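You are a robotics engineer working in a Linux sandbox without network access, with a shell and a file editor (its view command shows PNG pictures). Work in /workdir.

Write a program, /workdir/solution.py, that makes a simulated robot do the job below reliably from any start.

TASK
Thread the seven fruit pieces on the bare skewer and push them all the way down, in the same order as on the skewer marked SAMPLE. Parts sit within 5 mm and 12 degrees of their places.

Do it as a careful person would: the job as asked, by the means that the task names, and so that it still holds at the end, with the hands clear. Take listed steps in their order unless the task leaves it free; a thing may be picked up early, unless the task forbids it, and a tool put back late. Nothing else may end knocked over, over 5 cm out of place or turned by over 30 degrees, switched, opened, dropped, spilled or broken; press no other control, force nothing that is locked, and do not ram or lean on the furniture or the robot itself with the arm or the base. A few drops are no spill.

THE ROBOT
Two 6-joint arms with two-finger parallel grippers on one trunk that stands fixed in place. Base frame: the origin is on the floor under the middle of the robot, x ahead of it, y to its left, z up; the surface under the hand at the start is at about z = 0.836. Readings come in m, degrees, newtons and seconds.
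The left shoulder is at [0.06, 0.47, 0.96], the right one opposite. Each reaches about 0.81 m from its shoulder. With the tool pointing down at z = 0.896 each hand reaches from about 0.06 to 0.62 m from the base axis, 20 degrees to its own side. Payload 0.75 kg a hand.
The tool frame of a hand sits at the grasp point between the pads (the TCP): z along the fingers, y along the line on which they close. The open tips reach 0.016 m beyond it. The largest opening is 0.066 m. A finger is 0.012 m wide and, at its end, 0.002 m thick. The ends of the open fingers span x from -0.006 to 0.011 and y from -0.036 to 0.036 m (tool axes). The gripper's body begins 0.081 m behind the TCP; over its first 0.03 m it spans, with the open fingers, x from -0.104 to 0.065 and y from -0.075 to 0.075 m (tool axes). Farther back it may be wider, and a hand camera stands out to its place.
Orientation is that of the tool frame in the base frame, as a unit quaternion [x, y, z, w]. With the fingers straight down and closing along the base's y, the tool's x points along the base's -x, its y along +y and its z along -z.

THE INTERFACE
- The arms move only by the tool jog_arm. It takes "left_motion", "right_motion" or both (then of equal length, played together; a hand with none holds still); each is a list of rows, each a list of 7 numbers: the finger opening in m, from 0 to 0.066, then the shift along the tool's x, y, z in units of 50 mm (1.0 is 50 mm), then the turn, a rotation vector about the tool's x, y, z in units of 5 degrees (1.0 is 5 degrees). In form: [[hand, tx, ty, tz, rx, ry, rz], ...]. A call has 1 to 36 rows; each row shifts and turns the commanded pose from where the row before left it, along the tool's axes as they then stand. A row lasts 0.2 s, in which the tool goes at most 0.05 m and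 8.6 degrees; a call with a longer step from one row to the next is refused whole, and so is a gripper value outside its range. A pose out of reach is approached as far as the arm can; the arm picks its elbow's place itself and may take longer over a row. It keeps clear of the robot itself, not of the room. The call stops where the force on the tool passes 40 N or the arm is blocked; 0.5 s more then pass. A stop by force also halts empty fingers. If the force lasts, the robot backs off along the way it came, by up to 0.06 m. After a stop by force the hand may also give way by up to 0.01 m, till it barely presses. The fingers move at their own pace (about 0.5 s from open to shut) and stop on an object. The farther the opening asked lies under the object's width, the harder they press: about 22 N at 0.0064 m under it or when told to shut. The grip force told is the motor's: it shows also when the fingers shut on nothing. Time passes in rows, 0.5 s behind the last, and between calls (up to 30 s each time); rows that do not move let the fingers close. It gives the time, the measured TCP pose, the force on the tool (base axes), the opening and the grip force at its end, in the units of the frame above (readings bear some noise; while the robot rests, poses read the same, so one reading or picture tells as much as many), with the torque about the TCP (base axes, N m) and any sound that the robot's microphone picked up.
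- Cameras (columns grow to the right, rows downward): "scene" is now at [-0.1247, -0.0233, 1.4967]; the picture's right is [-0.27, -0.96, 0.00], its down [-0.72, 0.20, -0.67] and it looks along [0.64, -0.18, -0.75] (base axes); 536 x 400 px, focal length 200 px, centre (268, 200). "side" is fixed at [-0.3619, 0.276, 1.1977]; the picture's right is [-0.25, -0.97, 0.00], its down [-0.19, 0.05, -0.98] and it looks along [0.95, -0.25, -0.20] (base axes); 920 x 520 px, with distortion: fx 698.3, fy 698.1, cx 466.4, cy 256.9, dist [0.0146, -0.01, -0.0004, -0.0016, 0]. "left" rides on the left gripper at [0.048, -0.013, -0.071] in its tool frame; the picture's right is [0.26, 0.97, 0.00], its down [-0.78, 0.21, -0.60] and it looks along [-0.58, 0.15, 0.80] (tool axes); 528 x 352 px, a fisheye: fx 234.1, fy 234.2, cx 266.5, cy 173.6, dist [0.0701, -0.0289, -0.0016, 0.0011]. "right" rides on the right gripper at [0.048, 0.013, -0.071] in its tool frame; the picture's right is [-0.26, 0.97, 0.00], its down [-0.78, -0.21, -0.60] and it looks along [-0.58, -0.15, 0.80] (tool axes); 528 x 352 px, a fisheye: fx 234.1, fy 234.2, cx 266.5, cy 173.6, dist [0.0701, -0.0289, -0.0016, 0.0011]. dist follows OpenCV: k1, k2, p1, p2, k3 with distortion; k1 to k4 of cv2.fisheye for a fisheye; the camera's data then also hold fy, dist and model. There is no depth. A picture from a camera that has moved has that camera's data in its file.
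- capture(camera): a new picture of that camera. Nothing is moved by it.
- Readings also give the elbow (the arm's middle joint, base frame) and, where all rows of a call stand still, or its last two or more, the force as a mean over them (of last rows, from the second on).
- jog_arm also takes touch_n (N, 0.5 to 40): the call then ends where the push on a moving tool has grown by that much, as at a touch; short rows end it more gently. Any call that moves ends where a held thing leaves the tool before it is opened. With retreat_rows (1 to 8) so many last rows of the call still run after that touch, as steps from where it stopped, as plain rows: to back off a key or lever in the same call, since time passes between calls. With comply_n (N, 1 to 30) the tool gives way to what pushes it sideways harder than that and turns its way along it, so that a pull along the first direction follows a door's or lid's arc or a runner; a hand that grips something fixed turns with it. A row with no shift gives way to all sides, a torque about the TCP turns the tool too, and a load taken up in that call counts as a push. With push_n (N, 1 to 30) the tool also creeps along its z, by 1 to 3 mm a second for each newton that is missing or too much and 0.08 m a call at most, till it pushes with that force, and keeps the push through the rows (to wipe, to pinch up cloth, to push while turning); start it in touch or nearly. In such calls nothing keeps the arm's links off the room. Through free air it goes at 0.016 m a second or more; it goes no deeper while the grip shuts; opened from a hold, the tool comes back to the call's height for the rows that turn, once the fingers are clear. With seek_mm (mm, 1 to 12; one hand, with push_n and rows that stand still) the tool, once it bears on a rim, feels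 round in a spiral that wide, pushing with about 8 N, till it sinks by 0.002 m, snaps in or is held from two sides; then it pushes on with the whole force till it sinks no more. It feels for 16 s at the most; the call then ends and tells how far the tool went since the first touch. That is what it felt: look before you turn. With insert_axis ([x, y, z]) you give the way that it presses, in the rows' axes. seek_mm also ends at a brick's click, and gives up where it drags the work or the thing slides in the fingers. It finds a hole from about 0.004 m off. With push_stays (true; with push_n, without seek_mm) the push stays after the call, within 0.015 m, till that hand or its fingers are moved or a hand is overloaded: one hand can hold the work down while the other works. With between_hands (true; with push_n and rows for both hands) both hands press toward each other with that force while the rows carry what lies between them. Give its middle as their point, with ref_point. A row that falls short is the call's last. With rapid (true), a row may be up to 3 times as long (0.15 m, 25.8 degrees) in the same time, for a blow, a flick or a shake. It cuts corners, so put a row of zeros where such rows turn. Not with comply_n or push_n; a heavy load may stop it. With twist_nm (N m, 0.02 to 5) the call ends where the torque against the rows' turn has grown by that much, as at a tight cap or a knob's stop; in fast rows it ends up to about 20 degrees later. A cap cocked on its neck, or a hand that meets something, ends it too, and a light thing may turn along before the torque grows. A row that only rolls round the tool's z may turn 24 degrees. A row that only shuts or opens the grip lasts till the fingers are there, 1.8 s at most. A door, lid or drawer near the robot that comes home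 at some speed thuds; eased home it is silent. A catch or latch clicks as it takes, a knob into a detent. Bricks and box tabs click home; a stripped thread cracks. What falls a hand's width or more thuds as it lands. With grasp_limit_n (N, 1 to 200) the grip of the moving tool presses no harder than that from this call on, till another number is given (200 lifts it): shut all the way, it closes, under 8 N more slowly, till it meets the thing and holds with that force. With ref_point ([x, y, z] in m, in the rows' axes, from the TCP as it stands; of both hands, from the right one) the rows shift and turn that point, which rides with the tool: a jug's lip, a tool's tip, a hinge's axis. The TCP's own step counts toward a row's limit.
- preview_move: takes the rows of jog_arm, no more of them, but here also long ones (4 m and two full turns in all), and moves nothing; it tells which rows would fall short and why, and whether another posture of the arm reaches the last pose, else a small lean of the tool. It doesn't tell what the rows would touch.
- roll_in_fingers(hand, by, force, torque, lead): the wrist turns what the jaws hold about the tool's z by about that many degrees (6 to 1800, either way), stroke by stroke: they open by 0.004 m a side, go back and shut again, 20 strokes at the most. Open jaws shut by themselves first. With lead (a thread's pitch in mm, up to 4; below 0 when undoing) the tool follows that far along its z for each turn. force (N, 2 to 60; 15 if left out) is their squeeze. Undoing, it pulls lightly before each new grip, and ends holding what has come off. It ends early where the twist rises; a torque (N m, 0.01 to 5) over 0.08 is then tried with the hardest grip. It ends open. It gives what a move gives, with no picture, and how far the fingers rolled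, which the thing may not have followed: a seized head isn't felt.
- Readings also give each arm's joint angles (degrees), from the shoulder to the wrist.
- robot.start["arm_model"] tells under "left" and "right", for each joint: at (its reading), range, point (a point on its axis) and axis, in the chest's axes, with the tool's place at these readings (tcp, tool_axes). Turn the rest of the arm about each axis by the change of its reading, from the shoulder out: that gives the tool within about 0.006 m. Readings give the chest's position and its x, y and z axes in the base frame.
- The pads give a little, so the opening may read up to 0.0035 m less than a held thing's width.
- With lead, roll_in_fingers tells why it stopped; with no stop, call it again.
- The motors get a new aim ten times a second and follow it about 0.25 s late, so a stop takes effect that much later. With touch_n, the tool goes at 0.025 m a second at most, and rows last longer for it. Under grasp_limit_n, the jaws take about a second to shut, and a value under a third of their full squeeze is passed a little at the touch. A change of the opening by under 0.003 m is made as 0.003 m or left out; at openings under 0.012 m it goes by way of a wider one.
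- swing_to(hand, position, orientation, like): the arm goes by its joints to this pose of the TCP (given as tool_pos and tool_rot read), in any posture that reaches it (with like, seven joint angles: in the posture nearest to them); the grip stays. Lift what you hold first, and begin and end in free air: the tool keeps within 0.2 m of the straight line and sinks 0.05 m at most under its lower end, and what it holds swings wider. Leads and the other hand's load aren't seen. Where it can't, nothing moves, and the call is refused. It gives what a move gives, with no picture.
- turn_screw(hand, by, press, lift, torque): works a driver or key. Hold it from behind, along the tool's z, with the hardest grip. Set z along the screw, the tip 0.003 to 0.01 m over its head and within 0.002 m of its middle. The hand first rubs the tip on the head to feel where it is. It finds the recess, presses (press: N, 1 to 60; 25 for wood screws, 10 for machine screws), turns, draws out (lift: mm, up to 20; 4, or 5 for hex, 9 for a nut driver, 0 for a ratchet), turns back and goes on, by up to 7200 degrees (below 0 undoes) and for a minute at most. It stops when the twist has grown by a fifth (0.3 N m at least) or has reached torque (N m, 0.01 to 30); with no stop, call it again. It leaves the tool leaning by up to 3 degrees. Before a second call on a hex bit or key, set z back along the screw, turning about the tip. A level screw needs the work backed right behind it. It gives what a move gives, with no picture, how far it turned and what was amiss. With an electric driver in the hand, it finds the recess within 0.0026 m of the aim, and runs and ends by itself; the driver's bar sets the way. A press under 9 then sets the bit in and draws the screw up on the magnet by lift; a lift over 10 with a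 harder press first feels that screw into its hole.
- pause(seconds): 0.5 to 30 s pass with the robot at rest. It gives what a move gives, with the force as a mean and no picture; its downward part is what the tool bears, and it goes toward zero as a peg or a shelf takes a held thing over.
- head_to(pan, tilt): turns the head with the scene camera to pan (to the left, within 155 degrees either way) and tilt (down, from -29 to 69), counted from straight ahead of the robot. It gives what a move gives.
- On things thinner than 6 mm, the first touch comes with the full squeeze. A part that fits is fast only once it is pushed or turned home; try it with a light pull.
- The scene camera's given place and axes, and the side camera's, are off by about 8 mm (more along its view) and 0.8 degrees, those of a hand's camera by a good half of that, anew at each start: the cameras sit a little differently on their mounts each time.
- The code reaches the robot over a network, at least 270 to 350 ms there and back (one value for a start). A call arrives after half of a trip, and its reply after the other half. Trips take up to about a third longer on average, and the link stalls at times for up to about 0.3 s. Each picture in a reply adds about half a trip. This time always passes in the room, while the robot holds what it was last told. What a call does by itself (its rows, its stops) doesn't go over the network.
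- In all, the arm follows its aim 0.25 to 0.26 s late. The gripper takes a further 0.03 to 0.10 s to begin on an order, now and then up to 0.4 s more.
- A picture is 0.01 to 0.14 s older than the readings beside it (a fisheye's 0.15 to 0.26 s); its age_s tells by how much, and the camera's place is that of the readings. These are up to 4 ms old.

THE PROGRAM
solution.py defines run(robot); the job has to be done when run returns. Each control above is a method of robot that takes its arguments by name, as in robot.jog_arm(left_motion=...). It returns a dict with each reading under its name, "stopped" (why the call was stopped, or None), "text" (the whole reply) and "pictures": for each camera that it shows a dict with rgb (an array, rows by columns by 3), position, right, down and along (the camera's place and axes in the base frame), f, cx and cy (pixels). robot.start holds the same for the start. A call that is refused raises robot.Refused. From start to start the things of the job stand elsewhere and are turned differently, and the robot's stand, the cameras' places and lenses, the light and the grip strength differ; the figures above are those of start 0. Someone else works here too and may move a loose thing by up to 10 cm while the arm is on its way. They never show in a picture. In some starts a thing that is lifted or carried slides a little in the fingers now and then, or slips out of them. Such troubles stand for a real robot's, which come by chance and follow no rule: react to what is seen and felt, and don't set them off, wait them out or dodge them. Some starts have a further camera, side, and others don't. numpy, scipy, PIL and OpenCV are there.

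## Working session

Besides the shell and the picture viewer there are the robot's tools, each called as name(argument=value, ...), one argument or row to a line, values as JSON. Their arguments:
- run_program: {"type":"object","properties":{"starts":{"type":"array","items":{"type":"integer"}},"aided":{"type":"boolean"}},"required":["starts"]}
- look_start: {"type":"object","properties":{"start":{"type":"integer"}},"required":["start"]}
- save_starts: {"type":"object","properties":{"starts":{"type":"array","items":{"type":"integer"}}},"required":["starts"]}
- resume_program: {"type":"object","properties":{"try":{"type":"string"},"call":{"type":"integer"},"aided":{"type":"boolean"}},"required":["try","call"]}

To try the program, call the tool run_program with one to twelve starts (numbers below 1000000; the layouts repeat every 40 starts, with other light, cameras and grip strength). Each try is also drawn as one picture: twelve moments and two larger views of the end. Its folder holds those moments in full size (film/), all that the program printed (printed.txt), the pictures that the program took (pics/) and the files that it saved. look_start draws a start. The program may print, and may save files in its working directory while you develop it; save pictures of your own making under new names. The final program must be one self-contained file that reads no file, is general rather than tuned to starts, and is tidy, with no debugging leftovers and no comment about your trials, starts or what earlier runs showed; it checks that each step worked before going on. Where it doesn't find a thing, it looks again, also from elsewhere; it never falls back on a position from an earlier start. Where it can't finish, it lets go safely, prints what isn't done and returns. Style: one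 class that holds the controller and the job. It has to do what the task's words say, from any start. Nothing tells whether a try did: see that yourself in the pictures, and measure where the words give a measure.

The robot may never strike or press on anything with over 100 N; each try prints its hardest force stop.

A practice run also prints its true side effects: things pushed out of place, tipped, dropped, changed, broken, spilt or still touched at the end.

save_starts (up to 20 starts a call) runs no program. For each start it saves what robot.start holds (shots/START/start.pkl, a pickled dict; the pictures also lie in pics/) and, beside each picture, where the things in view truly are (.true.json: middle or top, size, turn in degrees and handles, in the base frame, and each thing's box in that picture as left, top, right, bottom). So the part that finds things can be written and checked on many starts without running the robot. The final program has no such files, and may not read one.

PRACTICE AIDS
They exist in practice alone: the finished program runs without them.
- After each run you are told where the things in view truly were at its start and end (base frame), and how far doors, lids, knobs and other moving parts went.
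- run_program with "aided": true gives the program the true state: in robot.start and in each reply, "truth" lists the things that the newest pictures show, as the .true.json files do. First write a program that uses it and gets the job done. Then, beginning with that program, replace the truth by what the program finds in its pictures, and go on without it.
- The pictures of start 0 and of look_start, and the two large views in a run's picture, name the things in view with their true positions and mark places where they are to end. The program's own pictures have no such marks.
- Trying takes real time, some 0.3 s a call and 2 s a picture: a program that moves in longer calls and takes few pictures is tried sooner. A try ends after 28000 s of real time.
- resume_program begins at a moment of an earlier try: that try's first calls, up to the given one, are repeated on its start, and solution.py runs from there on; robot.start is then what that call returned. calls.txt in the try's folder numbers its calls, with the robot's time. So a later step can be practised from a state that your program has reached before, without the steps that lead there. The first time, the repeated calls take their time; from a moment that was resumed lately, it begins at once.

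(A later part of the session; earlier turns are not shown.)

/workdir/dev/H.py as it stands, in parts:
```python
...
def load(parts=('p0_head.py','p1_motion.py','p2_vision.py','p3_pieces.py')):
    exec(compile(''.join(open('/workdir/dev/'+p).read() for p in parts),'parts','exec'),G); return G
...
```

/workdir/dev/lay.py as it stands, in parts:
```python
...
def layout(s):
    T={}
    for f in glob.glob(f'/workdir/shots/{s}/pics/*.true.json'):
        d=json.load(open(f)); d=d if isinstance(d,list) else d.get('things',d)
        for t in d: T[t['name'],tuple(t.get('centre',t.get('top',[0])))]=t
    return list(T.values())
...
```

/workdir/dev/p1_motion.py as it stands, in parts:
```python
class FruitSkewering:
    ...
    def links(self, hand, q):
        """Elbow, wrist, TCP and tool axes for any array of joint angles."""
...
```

run_program(
  starts=[5,18,19,25,32,38,7,11,22,29],
  aided=true,
)

```text
start 5: the program ran to its end; ended at 14 s after 9 calls; force stops 0; side effects: none; picture: runs/017_start5/film.png
truly, at the start (base frame, m): pineapple half with the bare skewer middle [0.44, -0.13, 0.955], turned -90.0 degrees; pineapple wedge middle [0.325, -0.025, 0.852], turned 137.0 degrees; watermelon cube middle [0.402, 0.211, 0.85], turned 95.0 degrees; banana slice middle [0.439, -0.007, 0.858], turned 122.0 degrees; pineapple wedge middle [0.346, -0.123, 0.85], turned 80.0 degrees; honeydew cube middle [0.377, 0.047, 0.858], turned 149.0 degrees; watermelon cube middle [0.46, 0.168, 0.858], turned -6.0 degrees; pineapple wedge middle [0.317, 0.184, 0.85], turned -141.0 degrees; sample fruit skewer middle [0.418, -0.334, 0.955], turned -93.0 degrees; small white fruit board middle [0.43, 0.075, 0.844], turned -90.0 degrees; measuring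 jug middle [0.645, -0.115, 0.913], turned -110.0 degrees; kitchen scale tare button middle [0.574, -0.365, 0.859], slid to -0.0 (shut 0.0, open 0.002); ice lolly mould middle [0.617, 0.155, 0.888], turned -90.0 degrees; lolly stick middle [0.624, -0.002, 0.844], turned -89.0 degrees; ice lolly mould middle [0.617, 0.215, 0.888], turned -90.0 degrees; lolly stick middle [0.627, 0.013, 0.844], turned -91.0 degrees
truly, at the end (base frame, m): pineapple half with the bare skewer middle [0.44, -0.13, 0.955], turned -90.0 degrees; pineapple wedge middle [0.325, -0.025, 0.852], turned 137.0 degrees; watermelon cube middle [0.402, 0.211, 0.85], turned 95.0 degrees; banana slice middle [0.439, -0.007, 0.858], turned 122.0 degrees; pineapple wedge middle [0.346, -0.123, 0.85], turned 80.0 degrees; honeydew cube middle [0.377, 0.047, 0.858], turned 149.0 degrees; watermelon cube middle [0.46, 0.168, 0.858], turned -6.0 degrees; pineapple wedge middle [0.317, 0.184, 0.85], turned -141.0 degrees; sample fruit skewer middle [0.418, -0.334, 0.955], turned -93.0 degrees; kitchen scale tare button middle [0.574, -0.365, 0.859], slid to -0.0 (shut 0.0, open 0.002); measuring jug middle [0.645, -0.115, 0.913], turned -110.0 degrees; small white fruit board middle [0.43, 0.075, 0.844], turned -90.0 degrees; kitchen scale middle [0.66, -0.31, 0.849], turned -90.0 degrees; ice lolly mould middle [0.617, 0.275, 0.888], turned -90.0 degrees; lolly stick middle [0.624, -0.002, 0.844], turned -89.0 degrees; dial middle [0.62, -0.49, 0.888], turned to 0.0 degrees (shut 0.0, open 355.0)
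truly, parts that move: kitchen scale tare button slides from 0 (shut) to 2 (open) mm: -0 at the start, -0 to -0 on the way, -0 at the end; dial turns from 0 (shut) to 355 (open) degrees: 0 at the start, 0 to 0 on the way, 0 at the end
Traceback (most recent call last):
  File "solution.py", line 741, in run
    J.travel('right', np.array([x, y, 1.135]), J.tool_axes(rad(h), rad(lean))); V.append(snap('right', 'high'))
    ~~~~~~~~^^^^^^^^^^^^^^^^^^^^^^^^^^^^^^^^^^^^^^^^^^^^^^^^^^^^^^^^^^^^^^^^^^
  File "solution.py", line 327, in travel
    raise self.Setback(f"out of the {hand} arm's reach")
<run_path>.FruitSkewering.Setback: out of the right arm's reach

start 18: the program ran to its end; ended at 15 s after 9 calls; force stops 0; side effects: none; picture: runs/017_start18/film.png
truly, at the start (base frame, m): pineapple half with the bare skewer middle [0.54, -0.03, 0.955], turned -90.0 degrees; pineapple wedge middle [0.502, 0.324, 0.85], turned -121.0 degrees; watermelon cube middle [0.436, 0.238, 0.857], turned 166.0 degrees; banana slice middle [0.57, 0.311, 0.85], turned -49.0 degrees; pineapple wedge middle [0.414, 0.107, 0.85], turned 103.0 degrees; honeydew cube middle [0.477, 0.081, 0.858], turned 130.0 degrees; watermelon cube middle [0.622, 0.295, 0.85], turned 171.0 degrees; pineapple wedge middle [0.578, 0.172, 0.858], turned -118.0 degrees; sample fruit skewer middle [0.539, -0.227, 0.955], turned -90.0 degrees; small white fruit board middle [0.53, 0.175, 0.844], turned -90.0 degrees
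truly, at the end (base frame, m): pineapple half with the bare skewer middle [0.54, -0.03, 0.955], turned -90.0 degrees; pineapple wedge middle [0.502, 0.324, 0.85], turned -121.0 degrees; watermelon cube middle [0.436, 0.238, 0.857], turned 166.0 degrees; banana slice middle [0.57, 0.311, 0.85], turned -49.0 degrees; pineapple wedge middle [0.414, 0.107, 0.85], turned 103.0 degrees; honeydew cube middle [0.477, 0.081, 0.858], turned 130.0 degrees; watermelon cube middle [0.622, 0.295, 0.85], turned 171.0 degrees; pineapple wedge middle [0.578, 0.172, 0.858], turned -118.0 degrees; sample fruit skewer middle [0.539, -0.227, 0.955], turned -90.0 degrees; small white fruit board middle [0.53, 0.175, 0.844], turned -90.0 degrees
Traceback (most recent call last):
  File "solution.py", line 741, in run
    J.travel('right', np.array([x, y, 1.135]), J.tool_axes(rad(h), rad(lean))); V.append(snap('right', 'high'))
    ~~~~~~~~^^^^^^^^^^^^^^^^^^^^^^^^^^^^^^^^^^^^^^^^^^^^^^^^^^^^^^^^^^^^^^^^^^
  File "solution.py", line 327, in travel
    raise self.Setback(f"out of the {hand} arm's reach")
<run_path>.FruitSkewering.Setback: out of the right arm's reach

start 19: the program ran to its end; ended at 16 s after 9 calls; force stops 0; side effects: none; picture: runs/017_start19/film.png
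truly, at the start (base frame, m): pineapple half with the bare skewer middle [0.44, -0.13, 0.955], turned -90.0 degrees; pineapple wedge middle [0.323, 0.166, 0.852], turned -126.0 degrees; watermelon cube middle [0.427, 0.216, 0.85], turned 1.0 degrees; banana slice middle [0.397, 0.153, 0.858], turned -170.0 degrees; pineapple wedge middle [0.359, 0.217, 0.85], turned 173.0 degrees; honeydew cube middle [0.323, 0.101, 0.854], turned -35.0 degrees; watermelon cube middle [0.546, 0.025, 0.852], turned 61.0 degrees; pineapple wedge middle [0.366, 0.03, 0.858], turned -20.0 degrees; sample fruit skewer middle [0.388, -0.281, 0.955], turned -88.0 degrees; small white fruit board middle [0.43, 0.075, 0.844], turned -90.0 degrees; ice lolly mould middle [0.617, 0.155, 0.888], turned -90.0 degrees; measuring jug middle [0.645, -0.115, 0.913], turned -110.0 degrees; ice lolly mould middle [0.617, 0.215, 0.888], turned -90.0 degrees; ice lolly mould middle [0.617, 0.275, 0.888], turned -90.0 degrees; lolly stick middle [0.624, -0.002, 0.844], turned -89.0 degrees; lolly stick middle [0.627, 0.013, 0.844], turned -91.0 degrees
truly, at the end (base frame, m): pineapple half with the bare skewer middle [0.44, -0.13, 0.955], turned -90.0 degrees; pineapple wedge middle [0.323, 0.166, 0.852], turned -126.0 degrees; watermelon cube middle [0.427, 0.216, 0.85], turned 1.0 degrees; banana slice middle [0.397, 0.153, 0.858], turned -170.0 degrees; pineapple wedge middle [0.359, 0.217, 0.85], turned 173.0 degrees; honeydew cube middle [0.323, 0.101, 0.854], turned -35.0 degrees; watermelon cube middle [0.546, 0.025, 0.852], turned 61.0 degrees; pineapple wedge middle [0.366, 0.03, 0.858], turned -20.0 degrees; sample fruit skewer middle [0.388, -0.281, 0.955], turned -88.0 degrees;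 kitchen scale tare button middle [0.574, -0.365, 0.859], slid to -0.0 (shut 0.0, open 0.002); measuring jug middle [0.645, -0.115, 0.913], turned -110.0 degrees; small white fruit board middle [0.43, 0.075, 0.844], turned -90.0 degrees; kitchen scale middle [0.66, -0.31, 0.849], turned -90.0 degrees; ice lolly mould middle [0.617, 0.275, 0.888], turned -90.0 degrees; lolly stick middle [0.624, -0.002, 0.844], turned -89.0 degrees; dial middle [0.62, -0.49, 0.888], turned to 0.0 degrees (shut 0.0, open 355.0)
truly, parts that move: kitchen scale tare button slides from 0 (shut) to 2 (open) mm: -0 at the start, -0 to -0 on the way, -0 at the end; dial turns from 0 (shut) to 355 (open) degrees: 0 at the start, 0 to 0 on the way, 0 at the end
Traceback (most recent call last):
  File "solution.py", line 741, in run
    J.travel('right', np.array([x, y, 1.135]), J.tool_axes(rad(h), rad(lean))); V.append(snap('right', 'high'))
    ~~~~~~~~^^^^^^^^^^^^^^^^^^^^^^^^^^^^^^^^^^^^^^^^^^^^^^^^^^^^^^^^^^^^^^^^^^
  File "solution.py", line 327, in travel
    raise self.Setback(f"out of the {hand} arm's reach")
<run_path>.FruitSkewering.Setback: out of the right arm's reach

start 25: the program ran to its end; ended at 15 s after 9 calls; force stops 0; side effects: none; picture: runs/017_start25/film.png
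truly, at the start (base frame, m): pineapple half with the bare skewer middle [0.49, -0.08, 0.955], turned -90.0 degrees; pineapple wedge middle [0.592, 0.23, 0.85], turned -164.0 degrees; watermelon cube middle [0.484, 0.112, 0.858], turned -33.0 degrees; banana slice middle [0.424, 0.041, 0.858], turned -11.0 degrees; pineapple wedge middle [0.402, 0.206, 0.858], turned 170.0 degrees; honeydew cube middle [0.541, 0.052, 0.858], turned -145.0 degrees; watermelon cube middle [0.365, -0.013, 0.848], turned -18.0 degrees; pineapple wedge middle [0.587, 0.078, 0.851], turned 94.0 degrees; small white fruit board middle [0.48, 0.125, 0.844], turned -90.0 degrees; sample fruit skewer middle [0.48, -0.286, 0.955], turned -92.0 degrees; ice lolly mould middle [0.667, 0.205, 0.888], turned -90.0 degrees; ice lolly mould middle [0.667, 0.265, 0.888], turned -90.0 degrees; ice lolly mould middle [0.667, 0.325, 0.888], turned -90.0 degrees
truly, at the end (base frame, m): pineapple half with the bare skewer middle [0.49, -0.08, 0.955], turned -90.0 degrees; pineapple wedge middle [0.592, 0.23, 0.85], turned -164.0 degrees; watermelon cube middle [0.484, 0.112, 0.858], turned -33.0 degrees; banana slice middle [0.424, 0.041, 0.858], turned -11.0 degrees; pineapple wedge middle [0.402, 0.206, 0.858], turned 170.0 degrees; honeydew cube middle [0.541, 0.052, 0.858], turned -145.0 degrees; watermelon cube middle [0.365, -0.013, 0.848], turned -18.0 degrees; pineapple wedge middle [0.587, 0.078, 0.851], turned 94.0 degrees; sample fruit skewer middle [0.48, -0.286, 0.955], turned -92.0 degrees; kitchen scale tare button middle [0.624, -0.315, 0.859], slid to -0.0 (shut 0.0, open 0.002); small white fruit board middle [0.48, 0.125, 0.844], turned -90.0 degrees; measuring jug middle [0.695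, -0.065, 0.913], turned -110.0 degrees; kitchen scale middle [0.71, -0.26, 0.849], turned -90.0 degrees; dial middle [0.67, -0.44, 0.888], turned to 0.0 degrees (shut 0.0, open 355.0)
truly, parts that move: kitchen scale tare button slides from 0 (shut) to 2 (open) mm: -0 at the start, -0 to -0 on the way, -0 at the end; dial turns from 0 (shut) to 355 (open) degrees: 0 at the start, 0 to 0 on the way, 0 at the end
Traceback (most recent call last):
  File "solution.py", line 741, in run
    J.travel('right', np.array([x, y, 1.135]), J.tool_axes(rad(h), rad(lean))); V.append(snap('right', 'high'))
    ~~~~~~~~^^^^^^^^^^^^^^^^^^^^^^^^^^^^^^^^^^^^^^^^^^^^^^^^^^^^^^^^^^^^^^^^^^
  File "solution.py", line 327, in travel
    raise self.Setback(f"out of the {hand} arm's reach")
<run_path>.FruitSkewering.Setback: out of the right arm's reach

start 32: the program ran to its end; ended at 15 s after 9 calls; force stops 0; side effects: none; picture: runs/017_start32/film.png
truly, at the start (base frame, m): pineapple half with the bare skewer middle [0.461, -0.081, 0.955], turned -88.0 degrees; pineapple wedge middle [0.542, 0.126, 0.847], turned 88.0 degrees; watermelon cube middle [0.386, 0.233, 0.855], turned -21.0 degrees; banana slice middle [0.42, 0.044, 0.858], turned -69.0 degrees; pineapple wedge middle [0.53, 0.019, 0.851], turned -175.0 degrees; honeydew cube middle [0.38, 0.125, 0.858], turned 9.0 degrees; watermelon cube middle [0.372, 0.281, 0.85], turned 18.0 degrees; pineapple wedge middle [0.535, 0.244, 0.85], turned -132.0 degrees; small white fruit board middle [0.43, 0.125, 0.844], turned -90.0 degrees; ice lolly mould middle [0.617, 0.205, 0.888], turned -90.0 degrees; ice lolly mould middle [0.617, 0.265, 0.888], turned -90.0 degrees; ice lolly mould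 middle [0.617, 0.325, 0.888], turned -90.0 degrees; sample fruit skewer middle [0.443, -0.282, 0.955], turned -91.0 degrees; lolly mould stand middle [0.64, 0.265, 0.863], turned -90.0 degrees; ice lolly mould middle [0.663, 0.205, 0.888], turned -90.0 degrees; ice lolly mould middle [0.663, 0.265, 0.888], turned -90.0 degrees
truly, at the end (base frame, m): pineapple half with the bare skewer middle [0.461, -0.081, 0.955], turned -88.0 degrees; pineapple wedge middle [0.542, 0.126, 0.847], turned 88.0 degrees; watermelon cube middle [0.386, 0.233, 0.855], turned -21.0 degrees; banana slice middle [0.42, 0.044, 0.858], turned -69.0 degrees; pineapple wedge middle [0.53, 0.019, 0.851], turned -175.0 degrees; honeydew cube middle [0.38, 0.125, 0.858], turned 9.0 degrees; watermelon cube middle [0.372, 0.281, 0.85], turned 18.0 degrees; pineapple wedge middle [0.535, 0.244, 0.85], turned -132.0 degrees; sample fruit skewer middle [0.443, -0.282, 0.955], turned -91.0 degrees; kitchen scale tare button middle [0.574, -0.315, 0.859], slid to -0.0 (shut 0.0, open 0.002); small white fruit board middle [0.43, 0.125, 0.844], turned -90.0 degrees; measuring jug middle [0.645, -0.065, 0.913], turned -110.0 degrees; kitchen scale middle [0.66, -0.26, 0.849], turned -90.0 degrees; dial middle [0.62, -0.44, 0.888], turned to 0.0 degrees (shut 0.0, open 355.0); ice lolly mould middle [0.617, 0.325, 0.888], turned -90.0 degrees; kitchen timer middle [0.62, -0.44, 0.857], turned -90.0 degrees
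truly, parts that move: kitchen scale tare button slides from 0 (shut) to 2 (open) mm: -0 at the start, -0 to -0 on the way, -0 at the end; dial turns from 0 (shut) to 355 (open) degrees: 0 at the start, 0 to 0 on the way, 0 at the end
Traceback (most recent call last):
  File "solution.py", line 741, in run
    J.travel('right', np.array([x, y, 1.135]), J.tool_axes(rad(h), rad(lean))); V.append(snap('right', 'high'))
    ~~~~~~~~^^^^^^^^^^^^^^^^^^^^^^^^^^^^^^^^^^^^^^^^^^^^^^^^^^^^^^^^^^^^^^^^^^
  File "solution.py", line 327, in travel
    raise self.Setback(f"out of the {hand} arm's reach")
<run_path>.FruitSkewering.Setback: out of the right arm's reach

start 38: the program ran to its end; ended at 16 s after 9 calls; force stops 0; side effects: none; picture: runs/017_start38/film.png
truly, at the start (base frame, m): pineapple half with the bare skewer middle [0.456, -0.168, 0.955], turned -90.0 degrees; pineapple wedge middle [0.375, 0.074, 0.858], turned 94.0 degrees; watermelon cube middle [0.366, -0.083, 0.853], turned -90.0 degrees; banana slice middle [0.339, -0.127, 0.847], turned -11.0 degrees; pineapple wedge middle [0.458, -0.03, 0.858], turned 55.0 degrees; honeydew cube middle [0.474, 0.12, 0.858], turned 144.0 degrees; watermelon cube middle [0.415, 0.135, 0.854], turned 92.0 degrees; pineapple wedge middle [0.543, 0.026, 0.847], turned 92.0 degrees; sample fruit skewer middle [0.398, -0.332, 0.955], turned -90.0 degrees; small white fruit board middle [0.43, 0.025, 0.844], turned -90.0 degrees; measuring jug middle [0.645, -0.165, 0.913], turned -110.0 degrees; ice lolly mould middle [0.617, 0.105, 0.888], turned -90.0 degrees; lolly stick middle [0.624, -0.052, 0.844], turned -89.0 degrees; ice lolly mould middle [0.617, 0.165, 0.888], turned -90.0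 degrees; lolly stick middle [0.627, -0.037, 0.844], turned -91.0 degrees; lolly stick middle [0.624, -0.022, 0.844], turned -89.0 degrees
truly, at the end (base frame, m): pineapple half with the bare skewer middle [0.456, -0.168, 0.955], turned -90.0 degrees; pineapple wedge middle [0.375, 0.074, 0.858], turned 94.0 degrees; watermelon cube middle [0.366, -0.083, 0.853], turned -90.0 degrees; banana slice middle [0.339, -0.127, 0.847], turned -11.0 degrees; pineapple wedge middle [0.458, -0.03, 0.858], turned 55.0 degrees; honeydew cube middle [0.474, 0.12, 0.858], turned 144.0 degrees; watermelon cube middle [0.415, 0.135, 0.854], turned 92.0 degrees; pineapple wedge middle [0.543, 0.026, 0.847], turned 92.0 degrees; sample fruit skewer middle [0.398, -0.332, 0.955], turned -90.0 degrees; measuring jug middle [0.645, -0.165, 0.913], turned -110.0 degrees; kitchen scale tare button middle [0.574, -0.415, 0.859], slid to -0.0 (shut 0.0, open 0.002); small white fruit board middle [0.43, 0.025, 0.844], turned -90.0 degrees; lolly stick middle [0.624, -0.052, 0.844], turned -89.0 degrees; kitchen scale middle [0.66, -0.36, 0.849], turned -90.0 degrees; lolly stick middle [0.627, -0.037, 0.844], turned -91.0 degrees; lolly stick middle [0.624, -0.022, 0.844], turned -89.0 degrees
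truly, parts that move: kitchen scale tare button slides from 0 (shut) to 2 (open) mm: -0 at the start, -0 to -0 on the way, -0 at the end
Traceback (most recent call last):
  File "solution.py", line 741, in run
    J.travel('right', np.array([x, y, 1.135]), J.tool_axes(rad(h), rad(lean))); V.append(snap('right', 'high'))
    ~~~~~~~~^^^^^^^^^^^^^^^^^^^^^^^^^^^^^^^^^^^^^^^^^^^^^^^^^^^^^^^^^^^^^^^^^^
  File "solution.py", line 327, in travel
    raise self.Setback(f"out of the {hand} arm's reach")
<run_path>.FruitSkewering.Setback: out of the right arm's reach

start 7: the program ran to its end; ended at 15 s after 9 calls; force stops 0; side effects: none; picture: runs/017_start7/film.png
truly, at the start (base frame, m): pineapple half with the bare skewer middle [0.44, -0.03, 0.955], turned -90.0 degrees; pineapple wedge middle [0.405, 0.063, 0.854], turned -86.0 degrees; watermelon cube middle [0.426, 0.173, 0.858], turned 123.0 degrees; banana slice middle [0.322, 0.218, 0.852], turned -85.0 degrees; pineapple wedge middle [0.34, 0.059, 0.85], turned -47.0 degrees; honeydew cube middle [0.498, 0.328, 0.85], turned -118.0 degrees; watermelon cube middle [0.459, 0.099, 0.858], turned 35.0 degrees; pineapple wedge middle [0.342, 0.319, 0.85], turned -51.0 degrees; small white fruit board middle [0.43, 0.175, 0.844], turned -90.0 degrees; sample fruit skewer middle [0.439, -0.221, 0.955], turned -90.0 degrees; ice lolly mould middle [0.617, 0.255, 0.888], turned -90.0 degrees; ice lolly mould middle [0.617, 0.315, 0.888], turned -90.0 degrees; lolly stick middle [0.625, 0.172, 0.844], turned -90.0 degrees; lolly stick middle [0.624, 0.142, 0.844], turned -91.0 degrees; lolly stick middle [0.627, 0.157, 0.844], turned -89.0 degrees; lolly stick middle [0.624, 0.127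, 0.844], turned -89.0 degrees
truly, at the end (base frame, m): pineapple half with the bare skewer middle [0.44, -0.03, 0.955], turned -90.0 degrees; pineapple wedge middle [0.405, 0.063, 0.854], turned -86.0 degrees; watermelon cube middle [0.426, 0.173, 0.858], turned 123.0 degrees; banana slice middle [0.322, 0.218, 0.852], turned -85.0 degrees; pineapple wedge middle [0.34, 0.059, 0.85], turned -47.0 degrees; honeydew cube middle [0.498, 0.328, 0.85], turned -118.0 degrees; watermelon cube middle [0.459, 0.099, 0.858], turned 35.0 degrees; pineapple wedge middle [0.342, 0.319, 0.85], turned -51.0 degrees; sample fruit skewer middle [0.439, -0.221, 0.955], turned -90.0 degrees; kitchen scale tare button middle [0.574, -0.265, 0.859], slid to -0.0 (shut 0.0, open 0.002); small white fruit board middle [0.43, 0.175, 0.844], turned -90.0 degrees; dial middle [0.62, -0.39, 0.888], turned to 0.0 degrees (shut 0.0, open 355.0); kitchen scale middle [0.66, -0.21, 0.849], turned -90.0 degrees; kitchen timer middle [0.62, -0.39, 0.857], turned -90.0 degrees; measuring jug middle [0.645, -0.015, 0.913], turned -110.0 degrees; ice lolly mould middle [0.617, 0.315, 0.888], turned -90.0 degrees
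truly, parts that move: kitchen scale tare button slides from 0 (shut) to 2 (open) mm: -0 at the start, -0 to -0 on the way, -0 at the end; dial turns from 0 (shut) to 355 (open) degrees: 0 at the start, 0 to 0 on the way, 0 at the end
Traceback (most recent call last):
  File "solution.py", line 741, in run
    J.travel('right', np.array([x, y, 1.135]), J.tool_axes(rad(h), rad(lean))); V.append(snap('right', 'high'))
    ~~~~~~~~^^^^^^^^^^^^^^^^^^^^^^^^^^^^^^^^^^^^^^^^^^^^^^^^^^^^^^^^^^^^^^^^^^
  File "solution.py", line 327, in travel
    raise self.Setback(f"out of the {hand} arm's reach")
<run_path>.FruitSkewering.Setback: out of the right arm's reach

start 11: the program ran to its end; ended at 15 s after 9 calls; force stops 0; side effects: none; picture: runs/017_start11/film.png
truly, at the start (base frame, m): pineapple half with the bare skewer middle [0.44, -0.13, 0.955], turned -90.0 degrees; pineapple wedge middle [0.449, 0.067, 0.858], turned -67.0 degrees; watermelon cube middle [0.306, -0.011, 0.85], turned 65.0 degrees; banana slice middle [0.456, 0.182, 0.855], turned 61.0 degrees; pineapple wedge middle [0.387, 0.104, 0.858], turned -106.0 degrees; honeydew cube middle [0.507, 0.186, 0.854], turned -78.0 degrees; watermelon cube middle [0.323, 0.154, 0.854], turned -1.0 degrees; pineapple wedge middle [0.511, 0.051, 0.858], turned -64.0 degrees; sample fruit skewer middle [0.384, -0.372, 0.955], turned -91.0 degrees; small white fruit board middle [0.43, 0.075, 0.844], turned -90.0 degrees; measuring jug middle [0.645, -0.115, 0.913], turned -110.0 degrees; kitchen scale tare button middle [0.574, -0.365, 0.859], slid to -0.0 (shut 0.0, open 0.002); ice lolly mould middle [0.617, 0.155, 0.888], turned -90.0 degrees; ice lolly mould middle [0.617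, 0.215, 0.888], turned -90.0 degrees; lolly stick middle [0.624, -0.002, 0.844], turned -89.0 degrees; lolly stick middle [0.627, 0.013, 0.844], turned -91.0 degrees
truly, at the end (base frame, m): pineapple half with the bare skewer middle [0.44, -0.13, 0.955], turned -90.0 degrees; pineapple wedge middle [0.449, 0.067, 0.858], turned -67.0 degrees; watermelon cube middle [0.306, -0.011, 0.85], turned 65.0 degrees; banana slice middle [0.456, 0.182, 0.855], turned 61.0 degrees; pineapple wedge middle [0.387, 0.104, 0.858], turned -106.0 degrees; honeydew cube middle [0.507, 0.186, 0.854], turned -78.0 degrees; watermelon cube middle [0.323, 0.154, 0.854], turned -1.0 degrees; pineapple wedge middle [0.511, 0.051, 0.858], turned -64.0 degrees; sample fruit skewer middle [0.384, -0.372, 0.955], turned -91.0 degrees; kitchen scale tare button middle [0.574, -0.365, 0.859], slid to -0.0 (shut 0.0, open 0.002); measuring jug middle [0.645, -0.115, 0.913], turned -110.0 degrees; small white fruit board middle [0.43, 0.075, 0.844], turned -90.0 degrees; kitchen scale middle [0.66, -0.31, 0.849], turned -90.0 degrees; ice lolly mould middle [0.617, 0.275, 0.888], turned -90.0 degrees; lolly stick middle [0.624, -0.002, 0.844], turned -89.0 degrees; ice lolly mould middle [0.617, 0.215, 0.888], turned -90.0 degrees
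truly, parts that move: kitchen scale tare button slides from 0 (shut) to 2 (open) mm: -0 at the start, -0 to -0 on the way, -0 at the end
Traceback (most recent call last):
  File "solution.py", line 741, in run
    J.travel('right', np.array([x, y, 1.135]), J.tool_axes(rad(h), rad(lean))); V.append(snap('right', 'high'))
    ~~~~~~~~^^^^^^^^^^^^^^^^^^^^^^^^^^^^^^^^^^^^^^^^^^^^^^^^^^^^^^^^^^^^^^^^^^
  File "solution.py", line 327, in travel
    raise self.Setback(f"out of the {hand} arm's reach")
<run_path>.FruitSkewering.Setback: out of the right arm's reach

start 22: the program ran to its end; ended at 15 s after 9 calls; force stops 0; side effects: none; picture: runs/017_start22/film.png
truly, at the start (base frame, m): pineapple half with the bare skewer middle [0.44, -0.13, 0.955], turned -90.0 degrees; pineapple wedge middle [0.372, 0.202, 0.85], turned -177.0 degrees; watermelon cube middle [0.434, 0.072, 0.858], turned -156.0 degrees; banana slice middle [0.341, -0.055, 0.85], turned 7.0 degrees; pineapple wedge middle [0.498, 0.164, 0.858], turned -42.0 degrees; honeydew cube middle [0.306, 0.096, 0.85], turned 92.0 degrees; watermelon cube middle [0.508, 0.028, 0.858], turned 75.0 degrees; pineapple wedge middle [0.428, -0.036, 0.854], turned -176.0 degrees; small white fruit board middle [0.43, 0.075, 0.844], turned -90.0 degrees; sample fruit skewer middle [0.461, -0.331, 0.955], turned -90.0 degrees; ice lolly mould middle [0.617, 0.155, 0.888], turned -90.0 degrees; ice lolly mould middle [0.617, 0.215, 0.888], turned -90.0 degrees; ice lolly mould middle [0.617, 0.275, 0.888], turned -90.0 degrees; lolly mould stand middle [0.64, 0.215, 0.863], turned -90.0 degrees; ice lolly mould middle [0.663, 0.155, 0.888], turned -90.0 degrees; ice lolly mould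 middle [0.663, 0.215, 0.888], turned -90.0 degrees
truly, at the end (base frame, m): pineapple half with the bare skewer middle [0.44, -0.13, 0.955], turned -90.0 degrees; pineapple wedge middle [0.372, 0.202, 0.85], turned -177.0 degrees; watermelon cube middle [0.434, 0.072, 0.858], turned -156.0 degrees; banana slice middle [0.341, -0.055, 0.85], turned 7.0 degrees; pineapple wedge middle [0.498, 0.164, 0.858], turned -42.0 degrees; honeydew cube middle [0.306, 0.096, 0.85], turned 92.0 degrees; watermelon cube middle [0.508, 0.028, 0.858], turned 75.0 degrees; pineapple wedge middle [0.428, -0.036, 0.854], turned -176.0 degrees; sample fruit skewer middle [0.461, -0.331, 0.955], turned -90.0 degrees; kitchen scale tare button middle [0.574, -0.365, 0.859], slid to -0.0 (shut 0.0, open 0.002); measuring jug middle [0.645, -0.115, 0.913], turned -110.0 degrees; small white fruit board middle [0.43, 0.075, 0.844], turned -90.0 degrees; kitchen scale middle [0.66, -0.31, 0.849], turned -90.0 degrees; ice lolly mould middle [0.617, 0.275, 0.888], turned -90.0 degrees; dial middle [0.62, -0.49, 0.888], turned to 0.0 degrees (shut 0.0, open 355.0); lolly stick middle [0.624, -0.002, 0.844], turned -89.0 degrees
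truly, parts that move: kitchen scale tare button slides from 0 (shut) to 2 (open) mm: -0 at the start, -0 to -0 on the way, -0 at the end; dial turns from 0 (shut) to 355 (open) degrees: 0 at the start, 0 to 0 on the way, 0 at the end
Traceback (most recent call last):
  File "solution.py", line 741, in run
    J.travel('right', np.array([x, y, 1.135]), J.tool_axes(rad(h), rad(lean))); V.append(snap('right', 'high'))
    ~~~~~~~~^^^^^^^^^^^^^^^^^^^^^^^^^^^^^^^^^^^^^^^^^^^^^^^^^^^^^^^^^^^^^^^^^^
  File "solution.py", line 327, in travel
    raise self.Setback(f"out of the {hand} arm's reach")
<run_path>.FruitSkewering.Setback: out of the right arm's reach

start 29: the program ran to its end; ended at 15 s after 9 calls; force stops 0; side effects: none; picture: runs/017_start29/film.png
truly, at the start (base frame, m): pineapple half with the bare skewer middle [0.47, -0.129, 0.955], turned -90.0 degrees; pineapple wedge middle [0.571, -0.016, 0.858], turned -10.0 degrees; watermelon cube middle [0.523, 0.157, 0.858], turned 164.0 degrees; banana slice middle [0.42, 0.05, 0.858], turned 127.0 degrees; pineapple wedge middle [0.588, 0.041, 0.854], turned 164.0 degrees; honeydew cube middle [0.376, -0.049, 0.85], turned 73.0 degrees; watermelon cube middle [0.389, 0.154, 0.858], turned 162.0 degrees; pineapple wedge middle [0.478, 0.216, 0.85], turned -27.0 degrees; small white fruit board middle [0.48, 0.075, 0.844], turned -90.0 degrees; sample fruit skewer middle [0.469, -0.286, 0.955], turned -91.0 degrees; ice lolly mould middle [0.667, 0.155, 0.888], turned -90.0 degrees; ice lolly mould middle [0.667, 0.215, 0.888], turned -90.0 degrees; ice lolly mould middle [0.667, 0.275, 0.888], turned -90.0 degrees
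truly, at the end (base frame, m): pineapple half with the bare skewer middle [0.47, -0.129, 0.955], turned -90.0 degrees; pineapple wedge middle [0.571, -0.016, 0.858], turned -10.0 degrees; watermelon cube middle [0.523, 0.157, 0.858], turned 164.0 degrees; banana slice middle [0.42, 0.05, 0.858], turned 127.0 degrees; pineapple wedge middle [0.588, 0.041, 0.854], turned 164.0 degrees; honeydew cube middle [0.376, -0.049, 0.85], turned 73.0 degrees; watermelon cube middle [0.389, 0.154, 0.858], turned 162.0 degrees; pineapple wedge middle [0.478, 0.216, 0.85], turned -27.0 degrees; sample fruit skewer middle [0.469, -0.286, 0.955], turned -91.0 degrees; kitchen scale tare button middle [0.624, -0.365, 0.859], slid to -0.0 (shut 0.0, open 0.002); measuring jug middle [0.695, -0.115, 0.913], turned -110.0 degrees; small white fruit board middle [0.48, 0.075, 0.844], turned -90.0 degrees
truly, parts that move: kitchen scale tare button slides from 0 (shut) to 2 (open) mm: -0 at the start, -0 to -0 on the way, -0 at the end
Traceback (most recent call last):
  File "solution.py", line 741, in run
    J.travel('right', np.array([x, y, 1.135]), J.tool_axes(rad(h), rad(lean))); V.append(snap('right', 'high'))
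    ~~~~~~~~^^^^^^^^^^^^^^^^^^^^^^^^^^^^^^^^^^^^^^^^^^^^^^^^^^^^^^^^^^^^^^^^^^
  File "solution.py", line 327, in travel
    raise self.Setback(f"out of the {hand} arm's reach")
<run_path>.FruitSkewering.Setback: out of the right arm's reach
```

```bash
cd /workdir/dev && cat > mock.py <<'E'
"""kinematic mock robot: perfect tracking of the job's own goals"""
import pickle,types,numpy as np,sys
from scipy.spatial.transform import Rotation as Rot
from lay import layout
class Mock:
    class Refused(Exception): pass
    def __init__(s,n):
        s.start=pickle.load(open(f'/workdir/shots/{n}/start.pkl','rb')); s.start['truth']=layout(n); s.st={k:v for k,v in s.start.items()}; s.calls=0; s.pics=0; s.rows=0; s.job=None
    def sync(s,h,q,G):
        J=s.job; q=q-J.arm[h].offset; _,_,p,R=J.links(h,q); a=np.zeros(7); a[G['JOINTS']]=np.degrees(q*G['MIRROR'][h])
        s.st=dict(s.st); s.st[h+'_tool_pos']=p; s.st[h+'_tool_rot']=Rot.from_matrix(R).as_quat(); s.st[h+'_joint angles']=a; s.st['stopped']=None
    def jog_arm(s,**k):
        s.calls+=1
        for h in ('left','right'):
            if h+'_motion' in k:
                r=np.array(k[h+'_motion']); s.rows+=len(r)
                assert np.linalg.norm(r[:,1:4],axis=1).max()<=1 and np.linalg.norm(r[:,4:],axis=1).max()<=1.72 and np.isfinite(r).all()
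                s.sync(h,s.job.arm[h].goal,s.G); s.st[h+'_grip_width']=r[-1,0]
        return s.st
    def swing_to(s,**k): s.calls+=1; return s.st
    def capture(s,camera): s.pics+=1; return {'pictures':s.start['pictures']}
E
sed -i 's/(0.37, -0.05, 15, 14)/(0.35, -0.09, 25, 16)/' c2.py && python3 build.py p0_head.py p1_motion.py p2_vision.py p3_pieces.py dev_tail.py c2.py && cat > m2.py <<'E'
from mock import *
import os; os.chdir('/tmp')
for n in (5,18,19,38,0,7):
    G={}; exec(open('/workdir/solution.py').read(),G); C=G['FruitSkewering']; M=Mock(n); M.G=G; R=types.SimpleNamespace
    g=lambda k:np.array([t for t in M.start['truth'] if k in t['name']][0]['centre'])
    init=C.__init__
    def ini(s,r): init(s,r); M.job=s
    C.__init__=ini; C.calibrate=lambda s,V:True; C.spot_domes=lambda s,v:[R(xy=g(k)[:2],quality=1) for k in('bare','sample')]; C.spot_board=lambda s,V:R(centre=g('board'),quality=1)
    tr=C.travel
    def trv(s,h,p,A,o=None):
        tr(s,h,p,A,o)
        if n in(19,18): print(' ',h,p.round(3),'lean',round(np.degrees(np.arccos(-A[2,2]))),'hd',round(np.degrees(np.arctan2(-A[0,1],A[1,1]))),np.degrees(s.arm[h].goal).round())
    C.travel=trv
    G['run'](M); print(n,M.calls,M.rows,M.pics)
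E
python3 m2.py 2>&1 | grep -v board
```

```text
True [0. 0. 0.]
5 23 267 17
  left [0.24 0.34 1.1 ] lean 17 hd -36 [-36. -37. 116.   0.  83.   0.]
  right [ 0.3   -0.28   1.135] lean 4 hd 0 [ 40. -11.  87.  -3. 100.  39.]
  right [ 0.37  -0.22   1.135] lean 15 hd 0 [ 44.   2.  75. -10.  92.  43.]
  right [ 0.35  -0.09   1.135] lean 16 hd 25 [56. 17. 53. -8. 95. 29.]
  right [ 0.29  -0.08   1.135] lean 6 hd 0 [ 62.  22.  45.  -6. 110.  60.]
True [0. 0. 0.]
  left [0.24 0.34 1.1 ] lean 17 hd -36 [-36. -37. 116.   0.  83.   0.]
  right [0.423 0.009 1.027] lean 20 hd 51 [53. 40. 38. -1. 82.  2.]
  right [0.452 0.041 0.981] lean 44 hd 9 [ 63.  45.  47. -38.  65.  63.]
  right [0.424 0.053 1.008] lean 39 hd 50 [56. 33. 61. -6. 47.  9.]
  right [0.395 0.035 0.954] lean 42 hd 17 [ 66.  34.  70. -39.  53.  67.]
  right [ 0.456 -0.283  1.075] lean 45 hd 27 [ 24. -11. 111.   3.  36.  -4.]
  right [ 0.475 -0.106  1.075] lean 45 hd 42 [41. 10. 85.  2. 40. -3.]
  right [ 0.25 -0.4   1.13] lean 17 hd 20 [ 20. -39. 112.   0.  90.   0.]
  left [0.426 0.288 1.032] lean 12 hd -28 [-26.   2.  94.  -0.  72.   2.]
  left [0.514 0.264 1.001] lean 25 hd 3 [-30.  14.  86.  15.  59. -38.]
  left [0.54  0.217 0.974] lean 38 hd -47 [-22.  17.  92. -24.  38.  39.]
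  left [0.389 0.149 1.021] lean 22 hd -17 [-49.   7.  91.  13.  64. -37.]
  left [0.478 0.312 0.986] lean 35 hd -65 [ -8.   6. 104. -36.  54.  73.]
  left [0.464 0.113 1.009] lean 30 hd -43 [-41.  17.  83.  -1.  51.   2.]
  left [0.472 0.059 1.092] lean 52 hd -46 [-44.  13.  81.  -2.  34.   3.]
18 23 261 17
  left [0.24 0.34 1.1 ] lean 17 hd -36 [-36. -37. 116.   0.  83.  -0.]
  right [ 0.3   -0.28   1.135] lean 4 hd 0 [ 40. -11.  87.  -3. 100.  40.]
  right [ 0.37  -0.22   1.135] lean 15 hd 0 [ 44.   2.  75. -10.  92.  43.]
  right [ 0.35  -0.09   1.135] lean 16 hd 25 [56. 17. 53. -8. 95. 29.]
  right [ 0.29  -0.08   1.135] lean 6 hd 0 [ 62.  22.  45.  -6. 110.  60.]
True [0. 0. 0.]
  left [0.24 0.34 1.1 ] lean 17 hd -36 [-36. -37. 116.   0.  83.  -0.]
  right [ 0.322 -0.093  1.024] lean 21 hd 52 [56.  6. 92. -2. 61.  5.]
  right [ 0.362 -0.048  0.995] lean 39 hd 4 [ 67.  20.  84. -39.  62.  77.]
  right [ 0.32  -0.065  0.983] lean 47 hd 53 [ 59.   2. 116. -17.  16.  20.]
  right [ 0.296 -0.068  0.954] lean 42 hd 19 [ 73.  10. 108. -49.  45.  84.]
  right [ 0.308 -0.342  1.075] lean 45 hd 30 [ 25. -43. 134.   5.  45.  -8.]
  right [ 0.342 -0.18   1.082] lean 45 hd 20 [ 58. -14. 112. -35.  49.  53.]
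  right [ 0.25 -0.4   1.13] lean 17 hd 20 [ 20. -39. 112.   0.  90.  -0.]
  left [0.338 0.197 1.032] lean 12 hd -46 [-44.  -2.  98.  -0.  71.   2.]
  left [0.419 0.182 1.001] lean 25 hd -11 [-45.   7.  96.  16.  57. -40.]
  left [0.46  0.129 0.974] lean 38 hd -60 [-35.  14.  96. -26.  37.  41.]
  left [0.3   0.067 1.021] lean 22 hd -32 [-64.   9.  88.  13.  64. -36.]
  left [0.406 0.217 0.986] lean 35 hd -80 [-23.   3. 108. -36.  54.  75.]
  left [0.383 0.026 1.009] lean 30 hd -55 [-54.  19.  80.  -1.  52.   2.]
  left [ 0.391 -0.029  1.092] lean 52 hd -58 [-56.  16.  76.  -2.  35.   3.]
19 23 282 17
True [0. 0. 0.]
38 23 282 17
True [0. 0. 0.]
0 23 272 17
True [0. 0. 0.]
7 23 271 17
```

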